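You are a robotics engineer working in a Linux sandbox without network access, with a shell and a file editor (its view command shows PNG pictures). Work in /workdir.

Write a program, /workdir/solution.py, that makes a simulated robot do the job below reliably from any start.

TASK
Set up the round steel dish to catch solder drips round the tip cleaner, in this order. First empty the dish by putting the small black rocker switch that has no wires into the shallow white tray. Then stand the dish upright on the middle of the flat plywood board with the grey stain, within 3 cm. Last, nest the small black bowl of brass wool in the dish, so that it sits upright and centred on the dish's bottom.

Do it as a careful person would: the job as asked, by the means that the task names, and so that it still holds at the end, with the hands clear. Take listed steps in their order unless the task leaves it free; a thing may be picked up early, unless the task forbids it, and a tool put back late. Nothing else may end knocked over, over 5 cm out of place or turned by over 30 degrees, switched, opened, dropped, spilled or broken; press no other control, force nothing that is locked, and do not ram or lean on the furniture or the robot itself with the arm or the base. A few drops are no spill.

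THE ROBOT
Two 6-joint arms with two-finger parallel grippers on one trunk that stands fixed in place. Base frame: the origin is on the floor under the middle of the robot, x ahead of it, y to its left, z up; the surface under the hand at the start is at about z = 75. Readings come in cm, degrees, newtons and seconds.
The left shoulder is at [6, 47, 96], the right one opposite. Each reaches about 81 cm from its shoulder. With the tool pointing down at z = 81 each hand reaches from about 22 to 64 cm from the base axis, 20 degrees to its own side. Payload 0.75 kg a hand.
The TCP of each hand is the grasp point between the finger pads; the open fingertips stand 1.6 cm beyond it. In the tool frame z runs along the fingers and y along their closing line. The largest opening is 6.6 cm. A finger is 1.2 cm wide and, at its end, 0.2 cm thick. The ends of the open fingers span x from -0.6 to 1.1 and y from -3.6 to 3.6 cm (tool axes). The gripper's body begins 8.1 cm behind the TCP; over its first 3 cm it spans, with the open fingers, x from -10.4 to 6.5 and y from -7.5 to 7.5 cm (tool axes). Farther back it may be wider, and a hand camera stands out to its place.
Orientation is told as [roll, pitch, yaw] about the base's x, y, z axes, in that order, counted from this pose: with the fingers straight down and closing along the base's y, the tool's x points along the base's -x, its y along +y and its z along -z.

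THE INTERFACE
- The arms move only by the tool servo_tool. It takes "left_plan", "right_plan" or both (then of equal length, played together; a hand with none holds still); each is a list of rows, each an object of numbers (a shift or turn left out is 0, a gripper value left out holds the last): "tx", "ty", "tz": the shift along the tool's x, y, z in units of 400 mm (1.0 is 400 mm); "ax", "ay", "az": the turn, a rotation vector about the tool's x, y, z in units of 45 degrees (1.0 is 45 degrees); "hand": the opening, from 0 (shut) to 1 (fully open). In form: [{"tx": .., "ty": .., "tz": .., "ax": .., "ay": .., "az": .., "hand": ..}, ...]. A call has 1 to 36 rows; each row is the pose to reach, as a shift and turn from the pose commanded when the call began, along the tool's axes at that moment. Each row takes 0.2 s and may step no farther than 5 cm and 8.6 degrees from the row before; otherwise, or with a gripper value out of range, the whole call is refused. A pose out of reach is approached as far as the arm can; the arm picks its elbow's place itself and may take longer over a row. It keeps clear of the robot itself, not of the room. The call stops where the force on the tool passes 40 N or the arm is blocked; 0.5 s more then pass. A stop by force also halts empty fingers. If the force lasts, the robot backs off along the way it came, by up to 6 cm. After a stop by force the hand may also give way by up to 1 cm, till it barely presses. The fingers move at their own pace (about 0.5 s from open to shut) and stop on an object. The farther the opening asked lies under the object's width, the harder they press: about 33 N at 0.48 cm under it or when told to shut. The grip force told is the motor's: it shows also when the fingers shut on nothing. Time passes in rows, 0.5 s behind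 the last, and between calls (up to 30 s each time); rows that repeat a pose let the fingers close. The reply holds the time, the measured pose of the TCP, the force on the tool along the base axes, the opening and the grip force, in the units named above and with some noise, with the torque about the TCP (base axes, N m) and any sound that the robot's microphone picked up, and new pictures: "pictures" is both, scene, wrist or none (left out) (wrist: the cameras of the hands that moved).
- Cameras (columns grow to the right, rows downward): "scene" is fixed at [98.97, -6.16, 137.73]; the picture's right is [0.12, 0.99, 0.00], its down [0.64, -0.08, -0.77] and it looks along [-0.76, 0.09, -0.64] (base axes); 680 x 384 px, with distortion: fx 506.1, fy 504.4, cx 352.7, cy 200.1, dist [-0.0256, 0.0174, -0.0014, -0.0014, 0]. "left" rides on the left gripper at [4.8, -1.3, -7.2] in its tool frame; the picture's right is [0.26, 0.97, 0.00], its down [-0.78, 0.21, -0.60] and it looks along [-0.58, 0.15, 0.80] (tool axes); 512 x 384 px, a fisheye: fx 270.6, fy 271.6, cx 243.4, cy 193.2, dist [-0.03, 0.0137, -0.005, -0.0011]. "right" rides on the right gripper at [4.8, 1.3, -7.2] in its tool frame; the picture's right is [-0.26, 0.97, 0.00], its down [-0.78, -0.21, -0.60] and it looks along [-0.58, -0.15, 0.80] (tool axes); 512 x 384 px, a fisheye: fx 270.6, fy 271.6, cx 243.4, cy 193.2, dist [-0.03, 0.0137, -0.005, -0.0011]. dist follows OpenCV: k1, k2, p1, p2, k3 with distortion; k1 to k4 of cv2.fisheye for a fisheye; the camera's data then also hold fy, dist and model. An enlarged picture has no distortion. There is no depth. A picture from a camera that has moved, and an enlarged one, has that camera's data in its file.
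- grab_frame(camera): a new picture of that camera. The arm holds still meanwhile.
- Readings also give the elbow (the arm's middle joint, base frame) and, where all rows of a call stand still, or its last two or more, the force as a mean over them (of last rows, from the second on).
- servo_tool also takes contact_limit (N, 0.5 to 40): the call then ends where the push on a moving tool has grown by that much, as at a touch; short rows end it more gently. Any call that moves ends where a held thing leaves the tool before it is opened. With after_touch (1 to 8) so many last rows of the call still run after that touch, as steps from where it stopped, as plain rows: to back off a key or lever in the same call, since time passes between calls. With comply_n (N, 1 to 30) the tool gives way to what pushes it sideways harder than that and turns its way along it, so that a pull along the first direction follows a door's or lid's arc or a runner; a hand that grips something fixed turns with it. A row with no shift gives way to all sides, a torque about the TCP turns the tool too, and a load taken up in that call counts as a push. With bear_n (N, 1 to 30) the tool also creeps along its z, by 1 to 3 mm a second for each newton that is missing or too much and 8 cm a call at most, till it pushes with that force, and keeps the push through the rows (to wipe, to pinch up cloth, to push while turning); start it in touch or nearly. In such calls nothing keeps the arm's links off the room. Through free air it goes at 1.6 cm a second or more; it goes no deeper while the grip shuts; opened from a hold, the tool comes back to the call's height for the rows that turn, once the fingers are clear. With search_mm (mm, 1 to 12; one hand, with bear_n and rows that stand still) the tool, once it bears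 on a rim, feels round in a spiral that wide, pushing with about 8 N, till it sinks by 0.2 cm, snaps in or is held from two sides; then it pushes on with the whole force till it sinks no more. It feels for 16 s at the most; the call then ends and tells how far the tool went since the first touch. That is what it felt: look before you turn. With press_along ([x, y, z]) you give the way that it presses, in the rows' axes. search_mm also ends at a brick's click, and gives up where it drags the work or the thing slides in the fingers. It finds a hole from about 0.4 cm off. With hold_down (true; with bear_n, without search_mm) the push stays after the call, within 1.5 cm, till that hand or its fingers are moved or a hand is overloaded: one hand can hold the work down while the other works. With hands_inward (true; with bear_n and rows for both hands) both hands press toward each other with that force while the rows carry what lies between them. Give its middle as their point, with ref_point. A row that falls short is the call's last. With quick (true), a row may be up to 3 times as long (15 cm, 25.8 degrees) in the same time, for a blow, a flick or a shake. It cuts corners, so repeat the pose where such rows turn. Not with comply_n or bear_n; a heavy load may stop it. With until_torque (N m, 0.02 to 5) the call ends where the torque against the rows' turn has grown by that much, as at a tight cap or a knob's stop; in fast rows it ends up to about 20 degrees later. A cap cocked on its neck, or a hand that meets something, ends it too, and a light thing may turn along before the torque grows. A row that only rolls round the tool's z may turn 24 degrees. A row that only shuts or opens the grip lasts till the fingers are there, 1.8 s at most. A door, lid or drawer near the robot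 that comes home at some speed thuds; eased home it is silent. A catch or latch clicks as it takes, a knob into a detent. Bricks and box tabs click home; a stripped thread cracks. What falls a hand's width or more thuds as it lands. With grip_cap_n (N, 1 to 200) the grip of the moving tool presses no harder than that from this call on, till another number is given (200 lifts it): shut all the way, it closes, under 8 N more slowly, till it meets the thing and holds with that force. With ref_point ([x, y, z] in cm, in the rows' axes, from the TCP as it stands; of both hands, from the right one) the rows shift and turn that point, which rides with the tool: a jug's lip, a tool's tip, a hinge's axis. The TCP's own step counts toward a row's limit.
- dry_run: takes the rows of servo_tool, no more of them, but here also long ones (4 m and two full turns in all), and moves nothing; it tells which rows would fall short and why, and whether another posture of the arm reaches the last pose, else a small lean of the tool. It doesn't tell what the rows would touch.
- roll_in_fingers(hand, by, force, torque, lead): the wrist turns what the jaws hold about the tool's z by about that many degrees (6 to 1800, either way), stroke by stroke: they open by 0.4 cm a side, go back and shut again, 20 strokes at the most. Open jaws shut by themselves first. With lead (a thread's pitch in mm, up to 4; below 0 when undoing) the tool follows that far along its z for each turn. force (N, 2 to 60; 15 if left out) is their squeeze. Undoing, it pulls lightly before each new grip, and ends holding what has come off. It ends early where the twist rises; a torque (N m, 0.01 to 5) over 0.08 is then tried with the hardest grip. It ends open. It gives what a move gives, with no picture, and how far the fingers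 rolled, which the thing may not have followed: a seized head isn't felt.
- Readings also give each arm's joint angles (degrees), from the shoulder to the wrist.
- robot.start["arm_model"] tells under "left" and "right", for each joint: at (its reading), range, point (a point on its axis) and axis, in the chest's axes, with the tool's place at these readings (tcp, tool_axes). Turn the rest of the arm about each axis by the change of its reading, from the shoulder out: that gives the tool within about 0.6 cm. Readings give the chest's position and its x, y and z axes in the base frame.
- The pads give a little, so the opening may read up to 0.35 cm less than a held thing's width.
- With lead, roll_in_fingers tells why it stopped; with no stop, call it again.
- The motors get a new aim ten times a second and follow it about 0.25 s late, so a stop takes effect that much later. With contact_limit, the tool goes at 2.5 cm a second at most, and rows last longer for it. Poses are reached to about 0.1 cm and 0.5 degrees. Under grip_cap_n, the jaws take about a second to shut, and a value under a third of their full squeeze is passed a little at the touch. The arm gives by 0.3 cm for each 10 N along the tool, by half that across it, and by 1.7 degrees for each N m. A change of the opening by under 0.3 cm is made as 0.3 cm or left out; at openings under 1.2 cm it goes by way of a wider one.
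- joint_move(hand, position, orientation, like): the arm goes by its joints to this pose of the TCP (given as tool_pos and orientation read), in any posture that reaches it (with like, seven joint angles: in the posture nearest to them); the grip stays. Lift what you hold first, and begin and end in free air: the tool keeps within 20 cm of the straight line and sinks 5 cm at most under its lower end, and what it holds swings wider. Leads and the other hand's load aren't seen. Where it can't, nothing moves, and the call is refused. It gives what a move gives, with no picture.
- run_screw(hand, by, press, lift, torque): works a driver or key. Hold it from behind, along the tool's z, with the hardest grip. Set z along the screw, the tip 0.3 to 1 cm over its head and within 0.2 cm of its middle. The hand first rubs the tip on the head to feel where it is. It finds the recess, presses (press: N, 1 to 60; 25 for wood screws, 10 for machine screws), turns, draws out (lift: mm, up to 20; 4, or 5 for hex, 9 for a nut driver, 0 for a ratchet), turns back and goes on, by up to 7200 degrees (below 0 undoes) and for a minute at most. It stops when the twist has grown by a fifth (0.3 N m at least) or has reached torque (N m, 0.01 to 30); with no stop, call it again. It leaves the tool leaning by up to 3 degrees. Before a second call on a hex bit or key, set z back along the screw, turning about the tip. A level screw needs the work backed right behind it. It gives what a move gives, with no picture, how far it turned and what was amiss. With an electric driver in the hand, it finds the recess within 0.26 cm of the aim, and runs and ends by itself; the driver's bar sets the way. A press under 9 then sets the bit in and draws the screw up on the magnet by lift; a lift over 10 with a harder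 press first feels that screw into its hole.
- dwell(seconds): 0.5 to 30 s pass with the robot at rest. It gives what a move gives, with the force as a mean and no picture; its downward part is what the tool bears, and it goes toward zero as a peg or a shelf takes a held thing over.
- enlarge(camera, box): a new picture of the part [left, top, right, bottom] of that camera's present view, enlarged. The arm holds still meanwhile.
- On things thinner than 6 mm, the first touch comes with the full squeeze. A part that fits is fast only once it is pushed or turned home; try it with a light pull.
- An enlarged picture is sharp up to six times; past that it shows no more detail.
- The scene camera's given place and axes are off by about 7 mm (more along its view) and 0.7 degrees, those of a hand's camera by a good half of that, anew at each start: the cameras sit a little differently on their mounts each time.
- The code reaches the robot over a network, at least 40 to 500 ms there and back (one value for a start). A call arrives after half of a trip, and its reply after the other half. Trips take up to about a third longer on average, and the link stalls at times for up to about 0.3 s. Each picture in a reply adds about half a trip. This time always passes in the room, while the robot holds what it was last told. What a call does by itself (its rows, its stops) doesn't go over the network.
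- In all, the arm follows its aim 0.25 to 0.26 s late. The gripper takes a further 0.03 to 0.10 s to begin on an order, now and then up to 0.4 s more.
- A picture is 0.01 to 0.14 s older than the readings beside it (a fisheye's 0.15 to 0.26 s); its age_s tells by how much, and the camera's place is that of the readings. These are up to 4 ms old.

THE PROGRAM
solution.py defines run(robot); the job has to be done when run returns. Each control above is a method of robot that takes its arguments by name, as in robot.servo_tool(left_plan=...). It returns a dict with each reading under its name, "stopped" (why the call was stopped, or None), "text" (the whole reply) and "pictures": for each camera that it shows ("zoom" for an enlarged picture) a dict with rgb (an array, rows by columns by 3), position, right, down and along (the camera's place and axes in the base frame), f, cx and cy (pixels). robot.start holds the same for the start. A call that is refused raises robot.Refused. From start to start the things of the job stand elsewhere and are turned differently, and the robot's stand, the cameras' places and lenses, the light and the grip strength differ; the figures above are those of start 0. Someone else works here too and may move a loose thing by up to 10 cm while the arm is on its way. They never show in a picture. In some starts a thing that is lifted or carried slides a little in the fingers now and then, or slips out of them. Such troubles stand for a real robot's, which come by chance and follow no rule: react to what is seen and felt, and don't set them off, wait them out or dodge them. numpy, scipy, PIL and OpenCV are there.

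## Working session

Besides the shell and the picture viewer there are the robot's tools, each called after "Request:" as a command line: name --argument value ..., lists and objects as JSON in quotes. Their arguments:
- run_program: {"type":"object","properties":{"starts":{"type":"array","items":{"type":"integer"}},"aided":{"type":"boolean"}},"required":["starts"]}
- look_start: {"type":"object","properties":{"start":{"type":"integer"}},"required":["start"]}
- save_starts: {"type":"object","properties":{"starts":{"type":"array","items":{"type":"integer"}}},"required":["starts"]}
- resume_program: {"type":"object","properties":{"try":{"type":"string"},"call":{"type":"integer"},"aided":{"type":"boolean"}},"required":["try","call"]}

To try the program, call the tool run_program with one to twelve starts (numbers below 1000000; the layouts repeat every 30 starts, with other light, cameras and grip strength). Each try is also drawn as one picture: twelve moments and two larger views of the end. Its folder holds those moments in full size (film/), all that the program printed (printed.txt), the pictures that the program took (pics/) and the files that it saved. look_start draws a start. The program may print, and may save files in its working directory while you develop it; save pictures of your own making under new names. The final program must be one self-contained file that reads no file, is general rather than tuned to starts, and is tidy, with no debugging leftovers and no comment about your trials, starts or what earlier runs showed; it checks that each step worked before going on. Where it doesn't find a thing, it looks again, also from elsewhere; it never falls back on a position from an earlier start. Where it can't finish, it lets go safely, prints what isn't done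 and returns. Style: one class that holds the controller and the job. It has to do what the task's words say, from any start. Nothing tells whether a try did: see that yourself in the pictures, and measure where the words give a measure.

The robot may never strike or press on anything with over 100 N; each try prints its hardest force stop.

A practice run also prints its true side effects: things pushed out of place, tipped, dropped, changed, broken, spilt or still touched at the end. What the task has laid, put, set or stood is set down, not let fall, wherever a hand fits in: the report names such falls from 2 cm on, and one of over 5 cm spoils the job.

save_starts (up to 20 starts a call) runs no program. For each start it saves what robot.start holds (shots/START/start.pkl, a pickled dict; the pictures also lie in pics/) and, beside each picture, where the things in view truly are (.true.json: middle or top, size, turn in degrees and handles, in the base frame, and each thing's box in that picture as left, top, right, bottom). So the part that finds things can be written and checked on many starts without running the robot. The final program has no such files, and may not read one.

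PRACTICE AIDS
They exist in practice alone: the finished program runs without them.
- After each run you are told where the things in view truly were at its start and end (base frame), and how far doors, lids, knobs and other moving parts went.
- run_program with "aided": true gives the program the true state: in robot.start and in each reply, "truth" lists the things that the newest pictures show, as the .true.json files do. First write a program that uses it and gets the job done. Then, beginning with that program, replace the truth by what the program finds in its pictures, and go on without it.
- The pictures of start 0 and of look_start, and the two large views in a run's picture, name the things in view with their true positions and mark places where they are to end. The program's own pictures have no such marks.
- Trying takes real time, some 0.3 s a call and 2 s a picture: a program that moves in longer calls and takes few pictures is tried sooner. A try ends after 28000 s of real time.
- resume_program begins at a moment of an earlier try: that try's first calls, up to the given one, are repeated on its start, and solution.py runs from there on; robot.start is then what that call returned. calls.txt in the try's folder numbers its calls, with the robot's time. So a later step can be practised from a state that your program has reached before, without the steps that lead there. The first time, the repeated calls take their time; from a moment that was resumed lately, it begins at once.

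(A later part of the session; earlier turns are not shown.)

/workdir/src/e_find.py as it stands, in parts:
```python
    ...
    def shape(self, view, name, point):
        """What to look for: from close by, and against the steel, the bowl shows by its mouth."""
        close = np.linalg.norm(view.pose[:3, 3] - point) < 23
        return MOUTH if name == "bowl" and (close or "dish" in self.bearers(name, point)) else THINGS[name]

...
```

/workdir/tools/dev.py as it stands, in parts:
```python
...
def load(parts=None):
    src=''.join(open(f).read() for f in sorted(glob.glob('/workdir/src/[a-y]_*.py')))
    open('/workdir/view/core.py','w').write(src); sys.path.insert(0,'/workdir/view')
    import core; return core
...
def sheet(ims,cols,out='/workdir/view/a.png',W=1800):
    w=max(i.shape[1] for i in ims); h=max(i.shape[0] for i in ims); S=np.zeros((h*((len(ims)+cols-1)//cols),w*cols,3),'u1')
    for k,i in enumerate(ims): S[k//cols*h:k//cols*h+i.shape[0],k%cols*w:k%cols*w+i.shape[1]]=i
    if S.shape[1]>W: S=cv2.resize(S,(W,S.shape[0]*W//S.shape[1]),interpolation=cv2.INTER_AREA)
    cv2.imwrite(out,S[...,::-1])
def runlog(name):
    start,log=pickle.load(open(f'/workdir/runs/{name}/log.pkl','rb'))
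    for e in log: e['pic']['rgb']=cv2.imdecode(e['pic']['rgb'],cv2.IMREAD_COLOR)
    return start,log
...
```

```bash
cd /workdir && cat src/f_bench.py src/g_job.py
```

```text
    # ------------------------------------------------------------ the bench

    def outside(self, name, points):
        """How far these points lie outside a thing's outline, and how far above its top."""
        thing, local = THINGS[name], apply(np.linalg.inv(self.place[name]), points)
        flat = np.abs(local[..., :2]) if len(thing.size) == 2 else np.hypot(local[..., :1], local[..., 1:2])
        return (flat - thing.size).max(axis=-1), local[..., 2] - thing.top

    def bearers(self, name, point, margin=0.0):
        """The things that would be under or round a thing set down at point."""
        larger = list(THINGS)[:list(THINGS).index(name)]
        return [other for other in larger if other in self.place and self.outside(other, point)[0] < margin]

    def standing(self, name, point):
        """The pose of a thing set down upright at point."""
        floors = [self.place[other][2, 3] + THINGS[other].floor for other in self.bearers(name, point)]
        return frame([point[0], point[1], max(floors, default=TABLE)])

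    def middle(self, name):
        return apply(self.place[name], 0.6 * THINGS[name].top * UP)

    def in_way(self, name):
        """The things that stay behind when this one is lifted."""
        return [other for other in self.place
                if other != name and not (name == "dish" and name in self.bearers(other, self.middle(other)))]

    def gap(self, name, points):
        """The least room between these points and the walls of the other things."""
        gaps = []
        for other in self.in_way(name):
            thing, (aside, above) = THINGS[other], self.outside(other, points)
            if thing.floor < thing.top:
                aside = np.abs(aside + 0.1 - thing.taper * np.minimum(above, 0)) - 0.1
            gaps.append(np.maximum(aside, above).min())
        return min(gaps)

    def rise(self, name, points):
        """How far these points have to rise to pass clear over the table and the other things."""
        rise = TABLE + 2.4 - points[:, 2].min()
        for other in self.in_way(name):
            aside, above = self.outside(other, points)
            rise = np.max(1.1 - above[aside < 1.2], initial=rise)
        return rise

    def free_place(self, name, near):
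        """The standing pose closest to near on a clear stretch of the table."""
        points = np.stack(np.meshgrid(np.arange(36, 56), np.arange(-20, 21), TABLE), axis=-1).reshape(-1, 3)
        room = np.min([self.outside(other, points)[0] for other in self.in_way(name)], axis=0)
        cost = np.linalg.norm(points - near, axis=1) + 20 * np.maximum(THINGS[name].size[0] + 3 - room, 0)
        return self.standing(name, points[cost.argmin()])

    def search(self, view, name, centre, reach, doubt):
        """The best fit of a thing within reach of centre in one view, or None."""
        score, pose = self.detect(view, name, self.standing(name, centre)[:3, 3], reach)
        if score < 0.4:
            return None
        sight = view.pose[:3, 3] - apply(pose, THINGS[name].top * UP)
        pose[:3, 3] += sight * (self.standing(name, pose[:3, 3])[2, 3] - pose[2, 3]) / sight[2]
        found = self.fit_thing(view, name, pose, doubt)
        if found.support < 0.9 and name == "switch":
            lying = [pose @ frame(UP, yaw * UP) @ frame(turn=(0, 82, 0)) @ frame(-1.3 * UP)
                     for yaw in range(0, 360, 45)]
            fits = [self.fit_thing(view, name, guess, (1, 1, 0.3, 5, 5, 25)) for guess in lying]
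            found = max([found] + fits, key=lambda fit: fit.support - 0.05 * (fit is not found))
        elif found.support < 0.7 and name in GRIPS:
            tilted = self.fit_thing(view, name, pose, (2, 2, 1, 15, 15, 10), (1.2, 0.6, 0.3, 0.15))
            found = tilted if tilted.support > found.support + 0.15 else found
        return found if found.support > 0.62 and found.seen > 0.42 else None

    def see(self, view, name, reach=12.0):
        """Note a thing's place from one view: True if found, False if gone, None if hidden."""
        view = self.masked(view, [apply(self.tool(hand) @ np.linalg.inv(grasp), self.body(held))
                                  for hand, (held, grasp) in self.held.items()])
        last = self.place.get(name, frame(BENCH))
        close = np.linalg.norm(view.pose[:3, 3] - last[:3, 3]) < 30
        height = 0.5 if close and name in ("dish", "bowl") else 0.02
        there = self.fit_thing(view, name, last, (0.5, 0.5, height, 0.05, 0.05, 3))
        found = there if there.support > 0.62 and there.seen > 0.28 else None
        for radius in (min(reach, 4.0), reach):
            found = found or self.search(view, name, last[:3, 3], radius, (2, 2, height, 0.05, 0.05, 10))
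        if not found:
            return False if there.seen > 0.28 and there.support < 0.4 else None
        moved = np.linalg.norm(found.pose[:3, 3] - last[:3, 3]) > 1.2 or abs(tilt(found.pose) - tilt(last)) > 8
        if moved:
            self.done -= {step for step, target in STEPS.items() if name in (step, target)}
        if moved or close or name not in self.place:
            self.place[name] = found.pose
        return True

    def find(self, name):
        """Look for a thing near its last place, then from elsewhere and all over the bench."""
        last = self.place.get(name, frame(BENCH))[:3, 3]
        if self.see(self.zoom(last, 13 + THINGS[name].size[0]), name):
            return
        for centre, reach in ((last, 12.0), (BENCH, 40.0)):
            for hand in HANDS:
                self.park(hand)
            if self.see(self.zoom(centre, reach + 3), name, reach):
                return
            for hand in sorted(HANDS, key=lambda hand: -SIDE[hand] * centre[1]):
                if self.see(self.look_at(hand, centre), name, reach):
                    return
        raise RuntimeError(f"I can't find the {name}")

    def get_bearings(self):
        """Find the things, and calibrate the cameras and the arms on them."""
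        sightings = []

        def record(view, reach, doubt):
            for name in ("board", "tray", "dish", "bowl"):
                known = name in self.place
                centre = self.place[name][:3, 3] if known else BENCH
                found = self.search(view, name, centre, reach if known else 32, doubt)
                if found and not known:
                    yaw = difference(found.pose, np.eye(4))[5]
                    self.place[name] = self.standing(name, found.pose[:3, 3]) @ frame(turn=yaw * UP)
                if found:
                    sightings.append((self.place[name], found.trace))

        for hand in HANDS:
            self.grip(hand, OPEN)
            self.park(hand)
        record(self.zoom(BENCH, 36), 32, (2, 2, 0.3, 1, 1, 10))
        for hand in HANDS:
            for name, short, roll in STATIONS[hand]:
                view = self.look_at(hand, self.place.get(name, frame(BENCH))[:3, 3], short, roll)
                self.fit_mount(view)
                record(view, 6, (2, 2, 2, 4, 4, 10))
        if not sightings:
            raise RuntimeError("I can't see the things on the bench")
        self.calibrate(sightings)
        self.park("right")
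        for name in ("board", "tray", "dish", "bowl"):
            if name not in self.place:
                self.find(name)
        self.place["switch"] = self.standing("switch", self.place["dish"][:3, 3])

    # ------------------------------------------------------ picking, placing

    @staticmethod
    def grasps(name):
        """Ways to hold a thing, each as its cost and the tool's pose in the thing's frame."""
        for lean in range(0, 49, 4):
            if name == "dish":
                for side in (90, -90):
                    wall = frame([5.2, 0, 2.9], (0, 11, 0))
                    yield (lean / 20) ** 2, wall @ pointing((0, 0, 0), side, lean) @ frame(-PADS)
                continue
            for tips, cost in [(0.45, 0.0)] if name == "switch" else [(0.9, 0.0), (1.2, 0.4), (1.5, 1.2)]:
                height = tips + np.cos(np.radians(lean)) + 0.6 * np.sin(np.radians(lean))
                yield (lean / 22) ** 2 + cost, pointing(height * UP, 0, lean) @ frame(-PADS)

    def stance(self, name):
        """The frame that a thing is grasped in: the switch is taken from above even if it lies."""
        return self.standing(name, self.middle(name)) if name == "switch" else self.place[name]

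    def best_pose(self, hand, name, stance, grasp, across=UP):
        """The least cost and the tool's pose for this grasp, turned round the thing's axis."""
        points, best = np.vstack(self.hand_parts(GRIPS[name].opening)), (np.inf, None)
        poses = [stance @ frame(turn=yaw * UP) @ grasp for yaw in range(0, 360, 12)]
        costs = [self.strain(hand, pose) + 30 * (pose[:2, 1] @ across[:2]) ** 2 for pose in poses]
        for index in np.argsort(costs):
            if costs[index] < best[0]:
                room = self.gap(name, apply(poses[index], points))
                cost = costs[index] + 20 * max(0.5 - room, 0) ** 2
                best = min(best, (cost, poses[index]), key=lambda option: option[0])
        return best

    def destination(self, hand, name, grasp, halfway):
        """The cost and the tool's pose for the thing's goal, or for halfway if that is out of reach."""
        goal = self.standing(name, self.place[STEPS[name]][:3, 3])
        best = self.best_pose(hand, name, goal, grasp)
        if best[0] > DETOUR and np.linalg.norm((halfway - self.place[name])[:2, 3]) > 5:
            cost, pose = self.best_pose(hand, name, halfway, grasp)
            best = min(best, (cost + DETOUR, pose), key=lambda option: option[0])
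        return best

    def plan(self, name):
        """The hand and the grasp that suit both the thing's place and its goal best."""
        stance, halfway, options = self.stance(name), self.free_place(name, BETWEEN), []
        across = self.place[name][:3, 2] if name == "switch" else UP
        for hand in HANDS:
            for cost, grasp in self.grasps(name):
                taking, pose = self.best_pose(hand, name, stance, grasp, across)
                if taking < HOPELESS:
                    cost += taking + self.destination(hand, name, grasp, halfway)[0]
                    options.append((cost, hand, np.linalg.inv(stance) @ pose))
        cost, hand, grasp = min(options, key=lambda option: option[0], default=(np.inf, None, None))
        if cost > 2 * HOPELESS:
            raise RuntimeError(f"neither hand can take the {name} to the {STEPS[name]}")
        return hand, grasp

    def check(self, hand, name):
        """Look at a thing from the hand, and note if it is where it belongs. Answers as see does."""
        view, target = self.look(hand), STEPS[name]
        for other in self.bearers(name, self.middle(name), 2.0):
            self.see(view, other, 4.0)
        seen = self.see(view, name)
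        if name == "switch":
            placed = self.outside(target, self.middle(name))[0] < -0.9
        else:
            off = np.linalg.norm((self.place[name] - self.place[target])[:2, 3])
            placed = off < CENTRED[name] and tilt(self.place[name]) < 6
        if seen and placed:
            self.done.add(name)
        return seen

    def pick(self, name):
        """Close in on a thing, looking at each stage, and grip it. Returns the hand if it holds."""
        hand, grasp = self.plan(name)
        self.park(OTHER[hand])
        self.withdraw(hand)
        for back in (10, 4.5, 2.5, 0):
            stance = self.stance(name)
            goal = stance @ grasp @ frame(-back * UP)
            arrived = self.move(hand, goal, 2.5 if back > 5 else 0.5)
            arrived = arrived and (back > 5 or self.trim(hand, goal, 0.3 if back else 0.2))
            seen = self.check(hand, name)
            shift = np.linalg.norm(difference(self.stance(name), stance)[:5] * [1, 1, 1, 0.1, 0.1])
            lost = not seen if back else seen is False
            if not arrived or lost or name in self.done or shift > (2.0 if back > 3 else 0.5):
                self.withdraw(hand)
                return None
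            if back > 5:
                self.grip(hand, GRIPS[name].opening)
        self.held[hand] = name, np.linalg.inv(self.stance(name)) @ self.tool(hand)
        self.grip(hand, 0, GRIPS[name].force)
        return hand if self.holds(hand) else None

    def holds(self, hand):
        """Whether the fingers still hold their thing; if not, they let go and draw back."""
        name, grasp = self.held[hand]
        low, high = GRIPS[name].held
        if low < self.opening(hand) < high:
            return True
        self.place[name] = self.standing(name, (self.tool(hand) @ np.linalg.inv(grasp))[:3, 3])
        self.release(hand)
        return False

    def measure_hold(self, hand, view):
        """Find how the held dish or bowl now sits in the fingers."""
        name, grasp = self.held[hand]
        tool, best = self.tool(hand), None
        if name == "switch":
            return
        for slide, turn in ((0, 0), (0.8, 0), (0, 15), (0, -15), (0.8, 25), (0.8, -25)):
            guess = tool @ frame(PADS + slide * UP, (0, turn, 0)) @ frame(-PADS) @ np.linalg.inv(grasp)
            found = self.fit_thing(view, name, guess, (1, 1, 1, 10, 10, 10), (1.0, 0.5, 0.3, 0.15))
            if best is None or found.support > best.support + 0.1:
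                best = found
            if best.support > 0.7:
                break
        if best.support > 0.5:
            self.held[hand] = name, np.linalg.inv(best.pose) @ tool

    def carry(self, hand, goal):
        """Take the held thing to above goal, low but clear of all. False if it is lost."""
        name, grasp = self.held[hand]
        points = np.vstack(self.hand_parts(self.opening(hand)) + [apply(np.linalg.inv(grasp), self.body(name))])
        poses = np.array(self.line(hand, goal, 1.2))
        needed = np.array([pose[2, 3] + self.rise(name, apply(pose, points)) for pose in poses])
        apart = np.linalg.norm(poses[:, None, :2, 3] - poses[:, :2, 3], axis=2)
        poses[:, 2, 3] = (needed - np.maximum(apart - 1.5, 0)).max(axis=1)
        if poses[0, 2, 3] > self.tool(hand)[2, 3] + 0.4:
            self.move(hand, poses[0], 0.6)
        if self.holds(hand):
            self.follow(hand, poses)
        return hand in self.held and self.holds(hand)

    def touch_down(self, hand, goal):
        """Lower the held thing in short steps till it bears. False if it stays well above goal."""
        self.move(hand, frame(0.7 * UP) @ goal, 0.5)
        heights = [self.tool(hand)[2, 3] - goal[2, 3]]
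        while -0.05 < heights[-1] < 2.0 and (len(heights) < 3 or heights[-3] - heights[-1] > 0.12):
            self.follow(hand, [frame(max(heights[-1] - 0.4, -0.2) * UP) @ goal] * 2)
            heights.append(self.tool(hand)[2, 3] - goal[2, 3])
        return heights[-1] < 1.2

    def release(self, hand):
        name, _ = self.held.pop(hand)
        self.grip(hand, min(GRIPS[name].opening + 0.8, OPEN))
        self.withdraw(hand)
        self.grip(hand, OPEN)

    def put(self, hand, aside=False):
        """Set the held thing down at its goal, or on a free place if that can't be done."""
        name, grasp = self.held[hand]
        start, target, goal = self.place[name][:3, 3], STEPS[name], self.tool(hand)
        for attempt in range(10):
            if not self.carry(hand, goal):
                return
            view = self.look(hand)
            self.measure_hold(hand, view)
            grasp, earlier = self.held[hand][1], list(STEPS)[:list(STEPS).index(name)]
            if not aside and not self.see(view, target, 4.0):
                centre = self.place[target][:3, 3]
                aside = self.see(self.zoom(centre, 13 + THINGS[target].size[0]), target) is False
            aside = aside or attempt > 6 or not self.done.issuperset(earlier)
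            if aside:
                goal = self.best_pose(hand, name, self.free_place(name, start), grasp)[1]
            else:
                goal = self.destination(hand, name, grasp, self.free_place(name, BETWEEN))[1]
            tool = self.tool(hand)
            if np.linalg.norm(difference(goal, tool) * [1, 1, 0, 0.2, 0.2, 0.05]) > 1.5 and attempt < 9:
                continue
            self.trim(hand, frame((tool - goal)[2, 3] * UP) @ goal, 0.6)
            if self.holds(hand) and self.touch_down(hand, goal):
                break
            if hand not in self.held:
                return
        self.place[name] = self.standing(name, (self.tool(hand) @ np.linalg.inv(grasp))[:3, 3])
        self.release(hand)
        self.check(hand, name)

    # -------------------------------------------------------------- the job

    def work(self):
        self.get_bearings()
        for _ in range(20):
            name = next((name for name in STEPS if name not in self.done), None)
            if name is None:
                for hand in HANDS:
                    self.park(hand)
                for name in THINGS:
                    self.find(name)
                if self.done == set(STEPS):
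                    return
            else:
                self.find(STEPS[name])
                self.find(name)
                hand = self.pick(name)
                if hand:
                    self.put(hand)
        raise RuntimeError("too many tries")

    def run(self):
        try:
            self.work()
        except (RuntimeError, self.robot.Refused) as trouble:
            print("Stopped:", trouble)
            for hand in list(self.held):
                self.put(hand, aside=True)
        for hand in HANDS:
            self.park(hand)
        for name, target in STEPS.items():
            print(f"{name} to {target}:", "done" if name in self.done else "NOT done")
```

```bash
cd /workdir && cat src/z_dev.py tools/dev.py tools/mk.sh; ls tools runs
```

```text
import pickle as _pk, time as _tm, sys as _sys
np.set_printoptions(linewidth=220, suppress=True, precision=2)
_NAMES={'steel dish':'dish','sleeve tray':'tray','plywood offcut':'board','brass wool tip cleaner':'bowl','spare rocker switch':'switch'}
def _truth(r): return {_NAMES[t['name']]:t for t in r.get('truth',[]) or [] if 'centre' in t and t['name'] in _NAMES}
class Dev(DripCatcher):
    def __init__(s, robot):
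        s.log=[]; s.truth={}; s.calls=0; me=s
        class Spy:
            start=robot.start; Refused=robot.Refused
            def __getattr__(_, name):
                def call(**k):
                    r=getattr(robot,name)(**k); me.calls+=1; T=_truth(r)
                    if r.get('pictures'):
                        for n,t in T.items():
                            o=me.truth.get(n)
                            if o and n not in [a for a,b in me.held.values()] and np.linalg.norm(np.subtract(o['centre'],t['centre']))>.25: print('   ## truth',n,o['centre'],'->',t['centre'],'tilt',t['tilt'])
                        me.truth.update(T); f=_sys._getframe(); tag=[]
                        while f: tag.append(f.f_code.co_name); f=f.f_back
                        tag=' '.join(t for t in tag[::-1] if t in ('get_bearings','pick','put','check','find'))
                        cam=k['camera']; pic=dict(list(r['pictures'].values())[0]); pic['rgb']=cv2.imencode('.png',pic['rgb'])[1]
                        me.log.append(dict(tag=tag,call=me.calls,cam=cam,pic=pic,reading={a:b for a,b in me.reading.items() if a not in('pictures','truth','arm_model')},truth=T,error={a:b.copy() for a,b in me.error.items()},mount={a:b.copy() for a,b in me.mount.items()},place={a:b.copy() for a,b in me.place.items()},held=dict(me.held)))
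                    if r.get('stopped'): print('   !! [%d] stopped'%me.calls,r['stopped'])
                    if 'sound' in r.get('text','').lower() or 'heard' in r.get('text','').lower(): print('   !! [%d]'%me.calls,[l for l in r['text'].split('\n') if 'sound' in l.lower() or 'heard' in l.lower()])
                    return r
                return call
        super().__init__(Spy()); s.truth=_truth(robot.start)
    def p(s,*a): print('  [%d|%d]'%(s.calls,len(s.log)-1),*a)
    def st(s,hand,goal): return ('err',difference(s.tool(hand),goal),'q',s.angles(hand).round(),'F',s.reading[hand+'_ft_force'],'w',s.opening(hand))
    def off(s,name,pose):
        t=s.truth.get(name)
        return '' if t is None else 'off %s true tilt %d'%(apply(pose,UP*t['size'][2]/2)-t['centre'],t['tilt'])
    def move(s,hand,goal,pace=2.0):
        r=super().move(hand,goal,pace); s.p('move',hand,goal[:3,3],'lean %.0f'%np.degrees(np.arccos(-goal[2,2])),*s.st(hand,goal)); return r
    def trim(s,hand,goal,depth=0.2):
        n=s.calls; r=super().trim(hand,goal,depth); s.p('trim',r,s.calls-n,*s.st(hand,goal)); return r
    def carry(s,hand,goal):
        r=super().carry(hand,goal); s.p('carry',r,goal[:3,3],*s.st(hand,goal)); return r
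    def follow(s,hand,poses):
        r=super().follow(hand,poses); s.zs=getattr(s,'zs',[])+[(s.tool(hand)[2,3],s.reading[hand+'_ft_force'][2])]; return r
    def touch_down(s,hand,goal):
        s.zs=[]; r=super().touch_down(hand,goal); s.p('touch',r,' '.join('%.2f(%.0f)'%(z-goal[2,3],f) for z,f in s.zs),*s.st(hand,goal)); return r
    def grip(s,hand,width,force=200):
        super().grip(hand,width,force); s.p('grip',hand,width,force,'->',s.opening(hand),s.reading[hand+'_grasp_force'])
    def calibrate(s,S):
        t=_tm.time(); o=super().calibrate(S); s.p('calib',s.error,'n',len(S),'med %.2f'%(3*np.median(np.abs(o.fun))),'%.1fs'%(_tm.time()-t))
        for n,P in s.place.items(): s.p('  ',n,s.off(n,P))
        return o
    def plan(s,name):
        t=_tm.time(); hand,grasp=super().plan(name); pose=s.stance(name)@grasp
        s.p('PLAN',name,hand,'lean %.0f'%np.degrees(np.arccos(-pose[2,2])),'strain %.1f gap %.2f'%(s.strain(hand,pose),s.gap(name,apply(pose,np.vstack(s.hand_parts(GRIPS[name].opening))))),'%.1fs'%(_tm.time()-t)); return hand,grasp
    def fit_thing(s,views,name,*a,**k):
        f=super().fit_thing(views,name,*a,**k); s.fits=getattr(s,'fits',[])+[f]; return f
    def fs(s): return ' '.join('%.2f/%.2f'%(f.support,f.seen) for f in s.fits)
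    def see(s,view,name,*a,**k):
        s.fits=[]; r=super().see(view,name,*a,**k); f=max(s.fits,key=lambda f:f.support)
        s.p('see',view.camera,name,r,s.fs(),*((f.pose[:3,3],'tilt %.0f'%tilt(f.pose),s.off(name,f.pose)) if r else ())); return r
    def measure_hold(s,hand,view):
        s.fits=[]; name,g0=s.held[hand]; super().measure_hold(hand,view); P=s.tool(hand)@np.linalg.inv(s.held[hand][1])
        s.p('hold',name,s.fs(),'slid',difference(np.linalg.inv(s.held[hand][1]),np.linalg.inv(g0)),'tilt %.1f'%tilt(P),s.off(name,P))
    def check(s,hand,name):
        r=super().check(hand,name)
        if name in s.done: s.p('DONE',name,(s.place[name]-s.place[STEPS[name]])[:3,3])
        return r
def run(robot):
    d=Dev(robot)
    try: d.run()
    finally:
        _pk.dump((robot.start,d.log),open('log.pkl','wb'))
        T=d.truth
        if len(T)==5: print('TRUE dish-board %.2f bowl-dish %.2f switch-tray %.2f tilts'%tuple(np.linalg.norm(np.subtract(T[a]['centre'],T[b]['centre'])[:2]) for a,b in (('dish','board'),('bowl','dish'),('switch','tray'))),[T[a]['tilt'] for a in ('dish','bowl','switch')],'calls',d.calls,'pics',len(d.log))
import sys,json,pickle,glob,time
import numpy as np, cv2
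np.set_printoptions(linewidth=220,suppress=True,precision=2)
def load(parts=None):
    src=''.join(open(f).read() for f in sorted(glob.glob('/workdir/src/[a-y]_*.py')))
    open('/workdir/view/core.py','w').write(src); sys.path.insert(0,'/workdir/view')
    import core; return core
NAMES={'steel dish':'dish','sleeve tray':'tray','plywood offcut':'board','brass wool tip cleaner':'bowl','spare rocker switch':'switch'}
def tr(L):
    return {NAMES[t['name']]:t for t in L if 'centre' in t and t['name'] in NAMES}
def shot(i):
    s=pickle.load(open(f'/workdir/shots/{i}/start.pkl','rb')); T={}
    for c in ['scene','left','right']: T.update(tr(json.load(open(f'/workdir/shots/{i}/pics/000_{c}.true.json'))['things']))
    return s,T
class Fake:
    def __init__(s,start): s.start=start
def overlay(c,view,rgb,fits,k=2):
    im=cv2.resize(rgb,None,fx=k,fy=k,interpolation=cv2.INTER_CUBIC)
    m=cv2.resize(view.free,None,fx=k,fy=k)<.5; im[m]=(im[m]*.7+np.array([0,0,70])).astype('u1')
    for name,f in fits:
        P,_=c.outline(view,c.shape(view,name,f.pose[:3,3]),f.pose)
        for u in c.project(view,P@f.pose[:3,:3].T+f.pose[:3,3]):
            if np.abs(u).max()<5000: cv2.circle(im,tuple(int(round(a)) for a in (u+.5)*k-.5),1,(0,255,0),-1)
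    return im
def sheet(ims,cols,out='/workdir/view/a.png',W=1800):
    w=max(i.shape[1] for i in ims); h=max(i.shape[0] for i in ims); S=np.zeros((h*((len(ims)+cols-1)//cols),w*cols,3),'u1')
    for k,i in enumerate(ims): S[k//cols*h:k//cols*h+i.shape[0],k%cols*w:k%cols*w+i.shape[1]]=i
    if S.shape[1]>W: S=cv2.resize(S,(W,S.shape[0]*W//S.shape[1]),interpolation=cv2.INTER_AREA)
    cv2.imwrite(out,S[...,::-1])
def runlog(name):
    start,log=pickle.load(open(f'/workdir/runs/{name}/log.pkl','rb'))
    for e in log: e['pic']['rgb']=cv2.imdecode(e['pic']['rgb'],cv2.IMREAD_COLOR)
    return start,log
def replay(K,start,e,c=None):
    c=c or K.DripCatcher(Fake(start)); c.reading=e['reading']; c.error=e['error']; c.mount=dict(e['mount']); c.place=e['place']
    return c,c.make_view(e['cam'],e['pic'])
def tpos(t): return np.r_[t['centre'][:2],t['foot_top_z'][0]]
#!/bin/sh
cd /workdir; cat src/[a-z]_*.py > solution.py; python3 -m py_compile solution.py
runs:
002_start0
003_start0
004_start0
004_start1
004_start2
005_start4
005_start8
006_start1
007_start1
008_start2
009_start3
010_start3
011_start3
012_start0
012_start1
013_start2
013_start3
013_start4
013_start5
013_start6
013_start7
014_start10
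014_start11
014_start12
014_start13
014_start14
014_start15
014_start16
014_start17
014_start18
014_start19
014_start8
014_start9

tools:
a4.py
a5.py
a6.py
base.py
dev.py
e1.py
e2.py
e3.py
e4.py
e5_tail.py
e6_tail.py
fing.py
fingfit.py
ident.py
mk.sh
pnp.py
sheet.py
t1.py
t2.py
t3.py
t4.py
t5.py
t6.py
t7.py
t8.py
t9.py
tab.py
tab2.py
v1.py
v2.py
v3.py
v4.py
```

```bash
cd /workdir && sed -n '/PLAN bowl/,$p' runs/014_start12/printed.txt | cut -c1-250; sed -n 115,130p runs/014_start12/calls.txt | cut -c1-250; ls runs/014_start12/pics | tail -30
```

```text
  [94|33] PLAN bowl right lean 12 strain 0.4 gap 1.84 0.6s
  [95|33] move left [ 26.  30. 102.] lean 0 err [-0.18  0.01  0.19 -1.21  0.06 -0.11] q [ 40. -19. 117.   2.  82.   3.] F [9.0, -7.7, 2.3] w 6.59
  [96|33] move right [ 53.86 -11.14  87.82] lean 12 err [-0.07 -0.09 -0.16 -0.21  0.62 -0.11] q [37. 48. 51.  0. 71.  2.] F [-21.9, -15.9, -1.1] w 6.59
  [97|34] see right bowl True 0.99/1.00 [55.45 -9.97 75.21] tilt 0 off [0.35 0.13 0.21] true tilt 0
  [98|34] grip right 6.6 200 -> 6.59 0.0
  [99|34] move right [ 54.77 -10.46  82.65] lean 12 err [ 0.03  0.13  0.02  0.07  0.08 -0.4 ] q [37. 54. 49.  0. 66.  2.] F [-18.3, -14.2, 2.2] w 6.59
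  [105|34] trim True 6 err [ 0.03  0.19  0.08  0.47 -0.49 -0.1 ] q [37. 53. 50.  0. 65.  2.] F [2.8, 1.5, 5.5] w 6.59
  [106|35] see right bowl True 1.00/1.00 [ 55.39 -10.09  75.18] tilt 0 off [0.29 0.01 0.18] true tilt 0
  [107|35] move right [ 55.05 -10.34  80.67] lean 12 err [-0.05  0.07 -0.38 -0.25  0.35 -0.11] q [37. 56. 49.  0. 64.  2.] F [-19.7, -15.2, 2.9] w 6.59
  [108|35] trim True 1 err [-0.04  0.08  0.03 -0.14  0.18  0.08] q [37. 56. 49.  0. 65.  2.] F [11.4, 7.2, -7.8] w 6.59
  [109|36] see right bowl True 1.00/1.00 [ 55.39 -10.07  75.2 ] tilt 0 off [0.29 0.03 0.2 ] true tilt 0
  [110|36] move right [ 55.47 -10.02  78.24] lean 12 err [-0.12  0.02 -0.1   0.06  0.08  0.11] q [37. 60. 47.  0. 63.  2.] F [-21.0, -16.0, 4.1] w 6.59
  [116|36] trim True 6 err [-0.25 -0.13  0.08  0.2   0.55 -0.02] q [36. 59. 48.  1. 63.  2.] F [-3.2, -1.6, -6.9] w 6.59
  [117|37] see right bowl True 0.98/0.85 [ 55.36 -10.07  75.14] tilt 0 off [0.26 0.03 0.14] true tilt 0
  [118|37] grip right 0 20 -> 6.11 18.3
  [119|37] move right [ 55.33 -10.1   80.6 ] lean 12 err [-0.08 -0.08 -0.49 -0.48  0.51 -0.03] q [36. 58. 47.  1. 66.  2.] F [0.6, -0.4, -9.4] w 6.11
  [120|37] carry True [ 55.33 -10.1   78.31] err [ 0.11  0.08  2.52  0.03 -0.22 -0.03] q [36. 57. 47.  1. 65.  2.] F [26.9, 20.3, -6.6] w 6.11
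  [121|38] hold bowl 1.00/0.74 slid [ 0.03  0.05  0.03  0.04  0.18 -0.01] tilt 0.4 off [ 0.24 -0.01  0.11] true tilt 0
  [121|38] see right dish None 0.00/0.00
  [122|39] see scene dish True 0.62/0.29 [ 36.14 -12.71  77.  ] tilt 0 off [ 0.54 -0.11  0.25] true tilt 0
   !! [123] stopped stopped in row 19 (right hand): the held thing left the tool; the commanded pose is now the measured one
  [124|39] grip right 6.6 200 -> 6.59 0.0
  [125|39] grip right 6.6 200 -> 6.59 0.0
  [125|39] carry False [ 36.01 -12.59  80.62] err [ 3.39  0.58  4.93  0.36 -0.39 -2.32] q [46. 26. 95.  1. 48.  1.] F [-6.0, -6.3, -1.3] w 6.59
   ## truth bowl [55.3, -9.9, 78.9] -> [44.5, -9.6, 79.9] tilt 88
  [126|40] see scene dish True 0.55/0.58 0.52/0.58 0.69/0.58 [ 36.52 -12.65  77.25] tilt 5 off [ 0.88 -0.05  0.5 ] true tilt 0
  [127|41] see scene bowl False 0.31/0.71 0.26/0.74 0.37/0.79 0.26/0.74 0.37/0.79
  [128|41] move right [ 26. -30. 102.] lean 0 err [ 0.13 -0.13 -0.13  0.18 -0.45  0.15] q [ 40. -18. 116.   0.  82.   0.] F [9.0, 8.5, 1.9] w 6.59
  [129|42] see scene bowl False 0.14/1.00
  [130|42] move right [ 36.18 -15.41  92.03] lean 3 err [-0.3  -0.01 -0.34 -0.56  0.47 -0.14] q [46. 18. 94.  0. 67.  1.] F [-9.9, -10.5, -0.9] w 6.59
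  [131|43] see right bowl False 0.04/1.00
  [132|43] move right [ 26. -30. 102.] lean 0 err [ 0.3   0.12  0.38  0.46 -0.48  0.44] q [ 40. -17. 115.   0.  83.   0.] F [9.6, 10.1, 2.0] w 6.59
  [133|43] move left [34.77 -3.43 92.94] lean 18 err [ 0.22 -0.17 -0.53  1.05  0.38  0.31] q [60. 37. 62.  0. 65.  4.] F [-3.2, 6.0, 1.8] w 6.59
  [134|44] see left bowl False 0.14/1.00
  [135|44] move left [ 26.  30. 102.] lean 0 err [ 0.02 -0.12  0.3  -0.81 -0.24 -0.41] q [ 40. -18. 116.   1.  82.   3.] F [7.1, -8.1, 2.1] w 6.59
  [136|45] see scene bowl False 0.28/1.00 0.05/0.56 0.58/0.62
  [137|45] move left [41.86  5.76 92.18] lean 8 err [-0.2   0.13 -0.28  0.57  0.45  0.4 ] q [49. 36. 64.  1. 74.  4.] F [-13.8, 15.6, -3.4] w 6.59
  [138|46] see left bowl None 0.00/0.00 0.28/0.36 0.56/0.29
  [139|46] move left [ 26.  30. 102.] lean 0 err [ 0.01 -0.04  0.19 -0.43 -0.4  -0.51] q [ 40. -18. 117.   1.  82.   3.] F [8.8, -8.8, 1.4] w 6.59
  [140|46] move right [41.5 -4.4 92.3] lean 10 err [-0.01 -0.02 -0.04 -0.49  0.45 -0.43] q [50. 37. 62.  0. 73.  1.] F [-13.6, -17.5, -3.2] w 6.59
  [141|47] see right bowl False 0.00/0.43 0.21/0.31 0.38/0.24
Stopped: I can't find the bowl
  [142|47] move right [ 26. -30. 102.] lean 0 err [-0.13  0.25 -0.13  0.83 -0.44  0.14] q [ 40. -18. 117.   1.  82.   1.] F [9.7, 9.9, 2.4] w 6.59
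switch to tray: done
dish to board: done
bowl to dish: NOT done
TRUE dish-board 1.46 bowl-dish 9.52 switch-tray 0.50 tilts [0, 88, 0] calls 142 pics 48
115 186.3 s servo_tool
116 187.4 s servo_tool
117 187.5 s grab_frame
118 188.8 s servo_tool
119 190.9 s servo_tool
120 191.9 s servo_tool
121 192.1 s grab_frame
122 192.3 s enlarge
123 198.1 s servo_tool
124 200.0 s servo_tool
125 201.0 s servo_tool
126 201.2 s enlarge
127 201.5 s enlarge
128 206.0 s servo_tool
129 206.2 s enlarge
130 209.7 s servo_tool
116_zoom.json
116_zoom.png
120_right.json
120_right.png
130_right.json
130_right.png
134_right.json
134_right.png
142_right.json
142_right.png
147_right.json
147_right.png
148_zoom.json
148_zoom.png
153_zoom.json
153_zoom.png
154_zoom.json
154_zoom.png
156_zoom.json
156_zoom.png
158_right.json
158_right.png
162_left.json
162_left.png
164_zoom.json
164_zoom.png
167_left.json
167_left.png
170_right.json
170_right.png
```

```bash
cd /workdir && sed -n '/PLAN bowl/,$p' runs/013_start3/printed.txt | cut -c1-250; grep -h "grip .* 0 20" runs/01[34]*/printed.txt
```

```text
  [92|32] PLAN bowl right lean 4 strain 0.0 gap 5.94 0.4s
  [93|32] move right [ 53.39 -14.09  87.93] lean 4 err [-0.18  0.15 -0.08  0.06  0.3  -0.06] q [36. 49. 48. -2. 77. -1.] F [-24.4, -16.4, -1.2] w 6.61
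  [94|33] see right bowl True 0.99/1.00 [ 53.76 -13.8   75.19] tilt 0 off [-0.54 -0.2   0.19] true tilt 0
  [95|33] grip right 6.6 200 -> 6.61 0.1
  [96|33] move right [ 53.66 -13.86  82.63] lean 4 err [ 0.2   0.08  0.25  0.12 -0.67  0.07] q [36. 53. 51. -3. 70. -1.] F [1.7, 2.0, 4.9] w 6.61
  [97|33] trim True 1 err [-0.05 -0.05  0.06 -0.26  0.17  0.03] q [36. 53. 51. -3. 70. -1.] F [2.3, 3.9, 3.9] w 6.61
  [98|34] see right bowl True 0.97/1.00 [ 53.75 -13.74  75.23] tilt 0 off [-0.55 -0.14  0.23] true tilt 0
  [99|34] move right [ 53.77 -13.73  80.68] lean 4 err [-0.13 -0.08  0.16 -0.24  0.43  0.07] q [36. 55. 51. -3. 69. -1.] F [-5.9, -3.9, 5.0] w 6.61
  [105|34] trim True 6 err [-0.02 -0.05  0.29  0.15  0.09  0.17] q [36. 54. 51. -2. 68. -2.] F [3.6, 2.7, -6.1] w 6.61
  [106|35] see right bowl True 0.99/1.00 [ 53.77 -13.7   75.29] tilt 0 off [-0.53 -0.1   0.29] true tilt 0
  [107|35] move right [ 53.94 -13.59  78.25] lean 4 err [ 0.13  0.03 -0.13  0.1  -0.43 -0.11] q [36. 57. 51. -3. 65. -1.] F [-20.7, -14.0, 4.2] w 6.61
  [108|35] trim True 1 err [ 0.02  0.03 -0.17  0.08 -0.07 -0.16] q [36. 58. 51. -3. 65. -1.] F [-13.3, -10.1, 2.7] w 6.61
  [109|36] see right bowl True 1.00/0.81 [ 53.71 -13.68  75.2 ] tilt 0 off [-0.59 -0.08  0.2 ] true tilt 0
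  [110|36] grip right 0 20 -> 6.05 18.4
  [111|36] move right [ 53.94 -13.54  80.28] lean 4 err [-0.13 -0.03 -0.44 -0.25  0.56 -0.08] q [36. 56. 50. -2. 68. -1.] F [11.1, 8.0, -9.2] w 6.05
  [112|36] carry True [ 53.94 -13.54  78.08] err [ 0.02 -0.05  2.08 -0.25  0.06  0.09] q [36. 56. 50. -3. 68. -1.] F [5.0, 3.6, -10.0] w 6.05
  [113|37] hold bowl 0.80/0.71 slid [ 0.05 -0.02 -0.04  0.53  0.38 -0.03] tilt 0.9 off [-0.61 -0.14  0.22] true tilt 0
  [113|37] see right dish None 0.00/0.00
  [114|38] see scene dish None 0.62/0.47 0.19/1.00 0.31/1.00
   !! [115] stopped stopped in row 24 (right hand): the held thing left the tool; the commanded pose is now the measured one
  [116|38] grip right 6.6 200 -> 6.55 0.1
  [117|38] grip right 6.6 200 -> 6.55 0.0
  [117|38] carry False [ 34.71 -14.69  80.23] err [ 0.81  0.05  5.08  0.2  -0.38 -0.51] q [ 49.  22. 101.  -2.  49.  -4.] F [3.6, 4.9, 1.4] w 6.55
   ## truth dish [35.1, -15.1, 78.8] -> [35.4, -15.0, 78.8] tilt 0
   ## truth bowl [54.3, -13.6, 78.5] -> [35.7, -14.9, 78.6] tilt 0
  [118|39] see scene dish True 0.98/0.65 [ 35.22 -14.97  77.  ] tilt 0 off [-0.18  0.03  0.25] true tilt 0
  [119|40] see scene bowl True 0.98/0.79 [ 35.43 -14.91  77.39] tilt 0 off [-0.27 -0.01  0.19] true tilt 0
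  [119|40] PLAN bowl right lean 8 strain 0.1 gap 0.35 0.9s
  [120|40] move right [ 34.07 -14.84  90.3 ] lean 8 err [-0.08 -0.25 -0.53 -0.58  0.23 -0.04] q [ 53.  16. 101. -10.  56.  51.] F [2.2, 1.2, -9.8] w 6.55
  [121|41] see right board None 0.59/0.73 0.49/0.73 0.49/0.73
  [121|41] see right dish True 1.00/0.97 [ 34.86 -14.87  77.  ] tilt 0 off [-0.54  0.13  0.25] true tilt 0
  [121|41] see right bowl True 0.99/1.00 [ 35.25 -14.8   77.4 ] tilt 0 off [-0.45  0.1   0.2 ] true tilt 0
  [121|41] DONE bowl [0.39 0.07 0.4 ]
  [122|41] move right [ 26. -30. 102.] lean 0 err [ 0.1   0.3   0.46  0.9  -0.4   0.03] q [ 42. -18. 116.  -2.  79.  -4.] F [9.4, 10.7, 1.2] w 6.55
  [123|42] see scene board True 0.89/1.00 [ 34.71 -15.28  74.99] tilt 0 off [-0.49 -0.18 -0.01] true tilt 0
  [124|43] see scene tray True 0.73/1.00 [34.34 10.25 75.01] tilt 0 off [-0.56 -0.25  0.01] true tilt 0
  [125|44] see scene dish True 0.83/1.00 [ 35.22 -14.98  77.  ] tilt 0 off [-0.18  0.02  0.25] true tilt 0
  [126|45] see scene bowl True 0.99/1.00 [ 35.47 -14.92  77.4 ] tilt 0 off [-0.23 -0.02  0.2 ] true tilt 0
  [127|46] see scene switch True 0.97/1.00 [34.21  9.8  75.41] tilt 0 off [-0.49 -0.2   0.06] true tilt 0
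switch to tray: done
dish to board: done
bowl to dish: done
TRUE dish-board 0.22 bowl-dish 0.32 switch-tray 0.54 tilts [0, 0, 0] calls 127 pics 47
  [82|26] grip left 0 200 -> 0.2 29.2
  [121|39] grip right 0 20 -> 6.08 16.8
  [72|26] grip right 0 200 -> 0.42 31.1
  [110|36] grip right 0 20 -> 6.05 18.4
  [78|26] grip left 0 200 -> 0.28 26.0
  [113|37] grip right 0 20 -> 5.98 17.9
  [80|27] grip left 0 200 -> 0.22 32.9
  [120|38] grip right 0 20 -> 6.05 18.4
  [73|27] grip right 0 200 -> 0.28 33.4
  [105|38] grip right 0 20 -> 5.97 17.3
  [79|26] grip left 0 200 -> 0.31 32.1
  [115|37] grip right 0 20 -> 6.08 19.0
  [72|26] grip left 0 200 -> 0.3 29.3
  [105|37] grip right 0 20 -> 6.07 17.3
  [70|26] grip left 0 200 -> 0.33 33.2
  [118|42] grip right 0 20 -> 6.0 17.6
  [74|26] grip left 0 200 -> 0.29 30.3
  [118|37] grip right 0 20 -> 6.11 18.3
  [87|29] grip left 0 200 -> 0.29 28.2
  [128|40] grip right 0 20 -> 6.11 17.0
  [72|27] grip left 0 200 -> 0.29 23.9
  [109|38] grip right 0 20 -> 6.02 18.6
  [73|26] grip left 0 200 -> 0.29 23.7
  [109|37] grip right 0 20 -> 6.01 19.0
  [81|26] grip left 0 200 -> 0.22 30.1
  [118|37] grip right 0 20 -> 5.95 17.5
  [81|26] grip left 0 200 -> 0.23 33.2
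  [124|37] grip right 0 20 -> 6.09 18.2
  [86|27] grip left 0 200 -> 0.42 32.5
  [126|38] grip right 0 20 -> 6.08 19.4
  [115|35] grip right 0 200 -> 0.21 32.8
  [153|48] grip right 0 20 -> 6.06 18.4
  [78|26] grip left 0 200 -> 0.4 32.7
  [109|37] grip right 0 20 -> 5.95 19.1
  [80|27] grip left 0 200 -> 0.4 33.7
  [120|38] grip right 0 20 -> 6.04 18.5
```

```bash
cd /workdir/tools && cat > w1.py <<'E'
from dev import *
K=load(); start,log=runlog('014_start12')
ims=[]
for i in (40,41,42,43,44,46,47,45):
    e=log[i]; im=e['pic']['rgb']; print(i,e['cam'],im.shape,e['truth'].get('bowl'))
    ims.append(cv2.resize(im,(600,int(600*im.shape[0]/im.shape[1]))))
sheet(ims,3)
E
python3 w1.py
```

```text
40 scene (385, 680, 3) {'name': 'brass wool tip cleaner', 'centre': [44.5, -9.6, 79.9], 'size': [6.2, 6.0, 2.8], 'yaw': -77.0, 'tilt': 88, 'foot_top_z': [75.6, 84.1]}
41 scene (385, 680, 3) {'name': 'brass wool tip cleaner', 'centre': [44.5, -9.6, 79.9], 'size': [6.2, 6.0, 2.8], 'yaw': -77.0, 'tilt': 88, 'foot_top_z': [75.6, 84.1]}
42 scene (385, 680, 3) {'name': 'brass wool tip cleaner', 'centre': [44.5, -9.6, 79.9], 'size': [6.2, 6.0, 2.8], 'yaw': -77.0, 'tilt': 88, 'foot_top_z': [75.6, 84.1]}
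43 right (384, 512, 3) {'name': 'brass wool tip cleaner', 'centre': [44.5, -9.6, 79.9], 'size': [6.2, 6.0, 2.8], 'yaw': -77.0, 'tilt': 88, 'foot_top_z': [75.6, 84.1]}
44 left (384, 512, 3) {'name': 'brass wool tip cleaner', 'centre': [44.5, -9.6, 79.9], 'size': [6.2, 6.0, 2.8], 'yaw': -77.0, 'tilt': 88, 'foot_top_z': [75.6, 84.1]}
46 left (384, 512, 3) {'name': 'brass wool tip cleaner', 'centre': [44.5, -9.6, 79.9], 'size': [6.2, 6.0, 2.8], 'yaw': -77.0, 'tilt': 88, 'foot_top_z': [75.6, 84.1]}
47 right (384, 512, 3) {'name': 'brass wool tip cleaner', 'centre': [44.5, -9.6, 79.9], 'size': [6.2, 6.0, 2.8], 'yaw': -77.0, 'tilt': 88, 'foot_top_z': [75.6, 84.1]}
45 scene (385, 680, 3) {'name': 'brass wool tip cleaner', 'centre': [44.5, -9.6, 79.9], 'size': [6.2, 6.0, 2.8], 'yaw': -77.0, 'tilt': 88, 'foot_top_z': [75.6, 84.1]}
```

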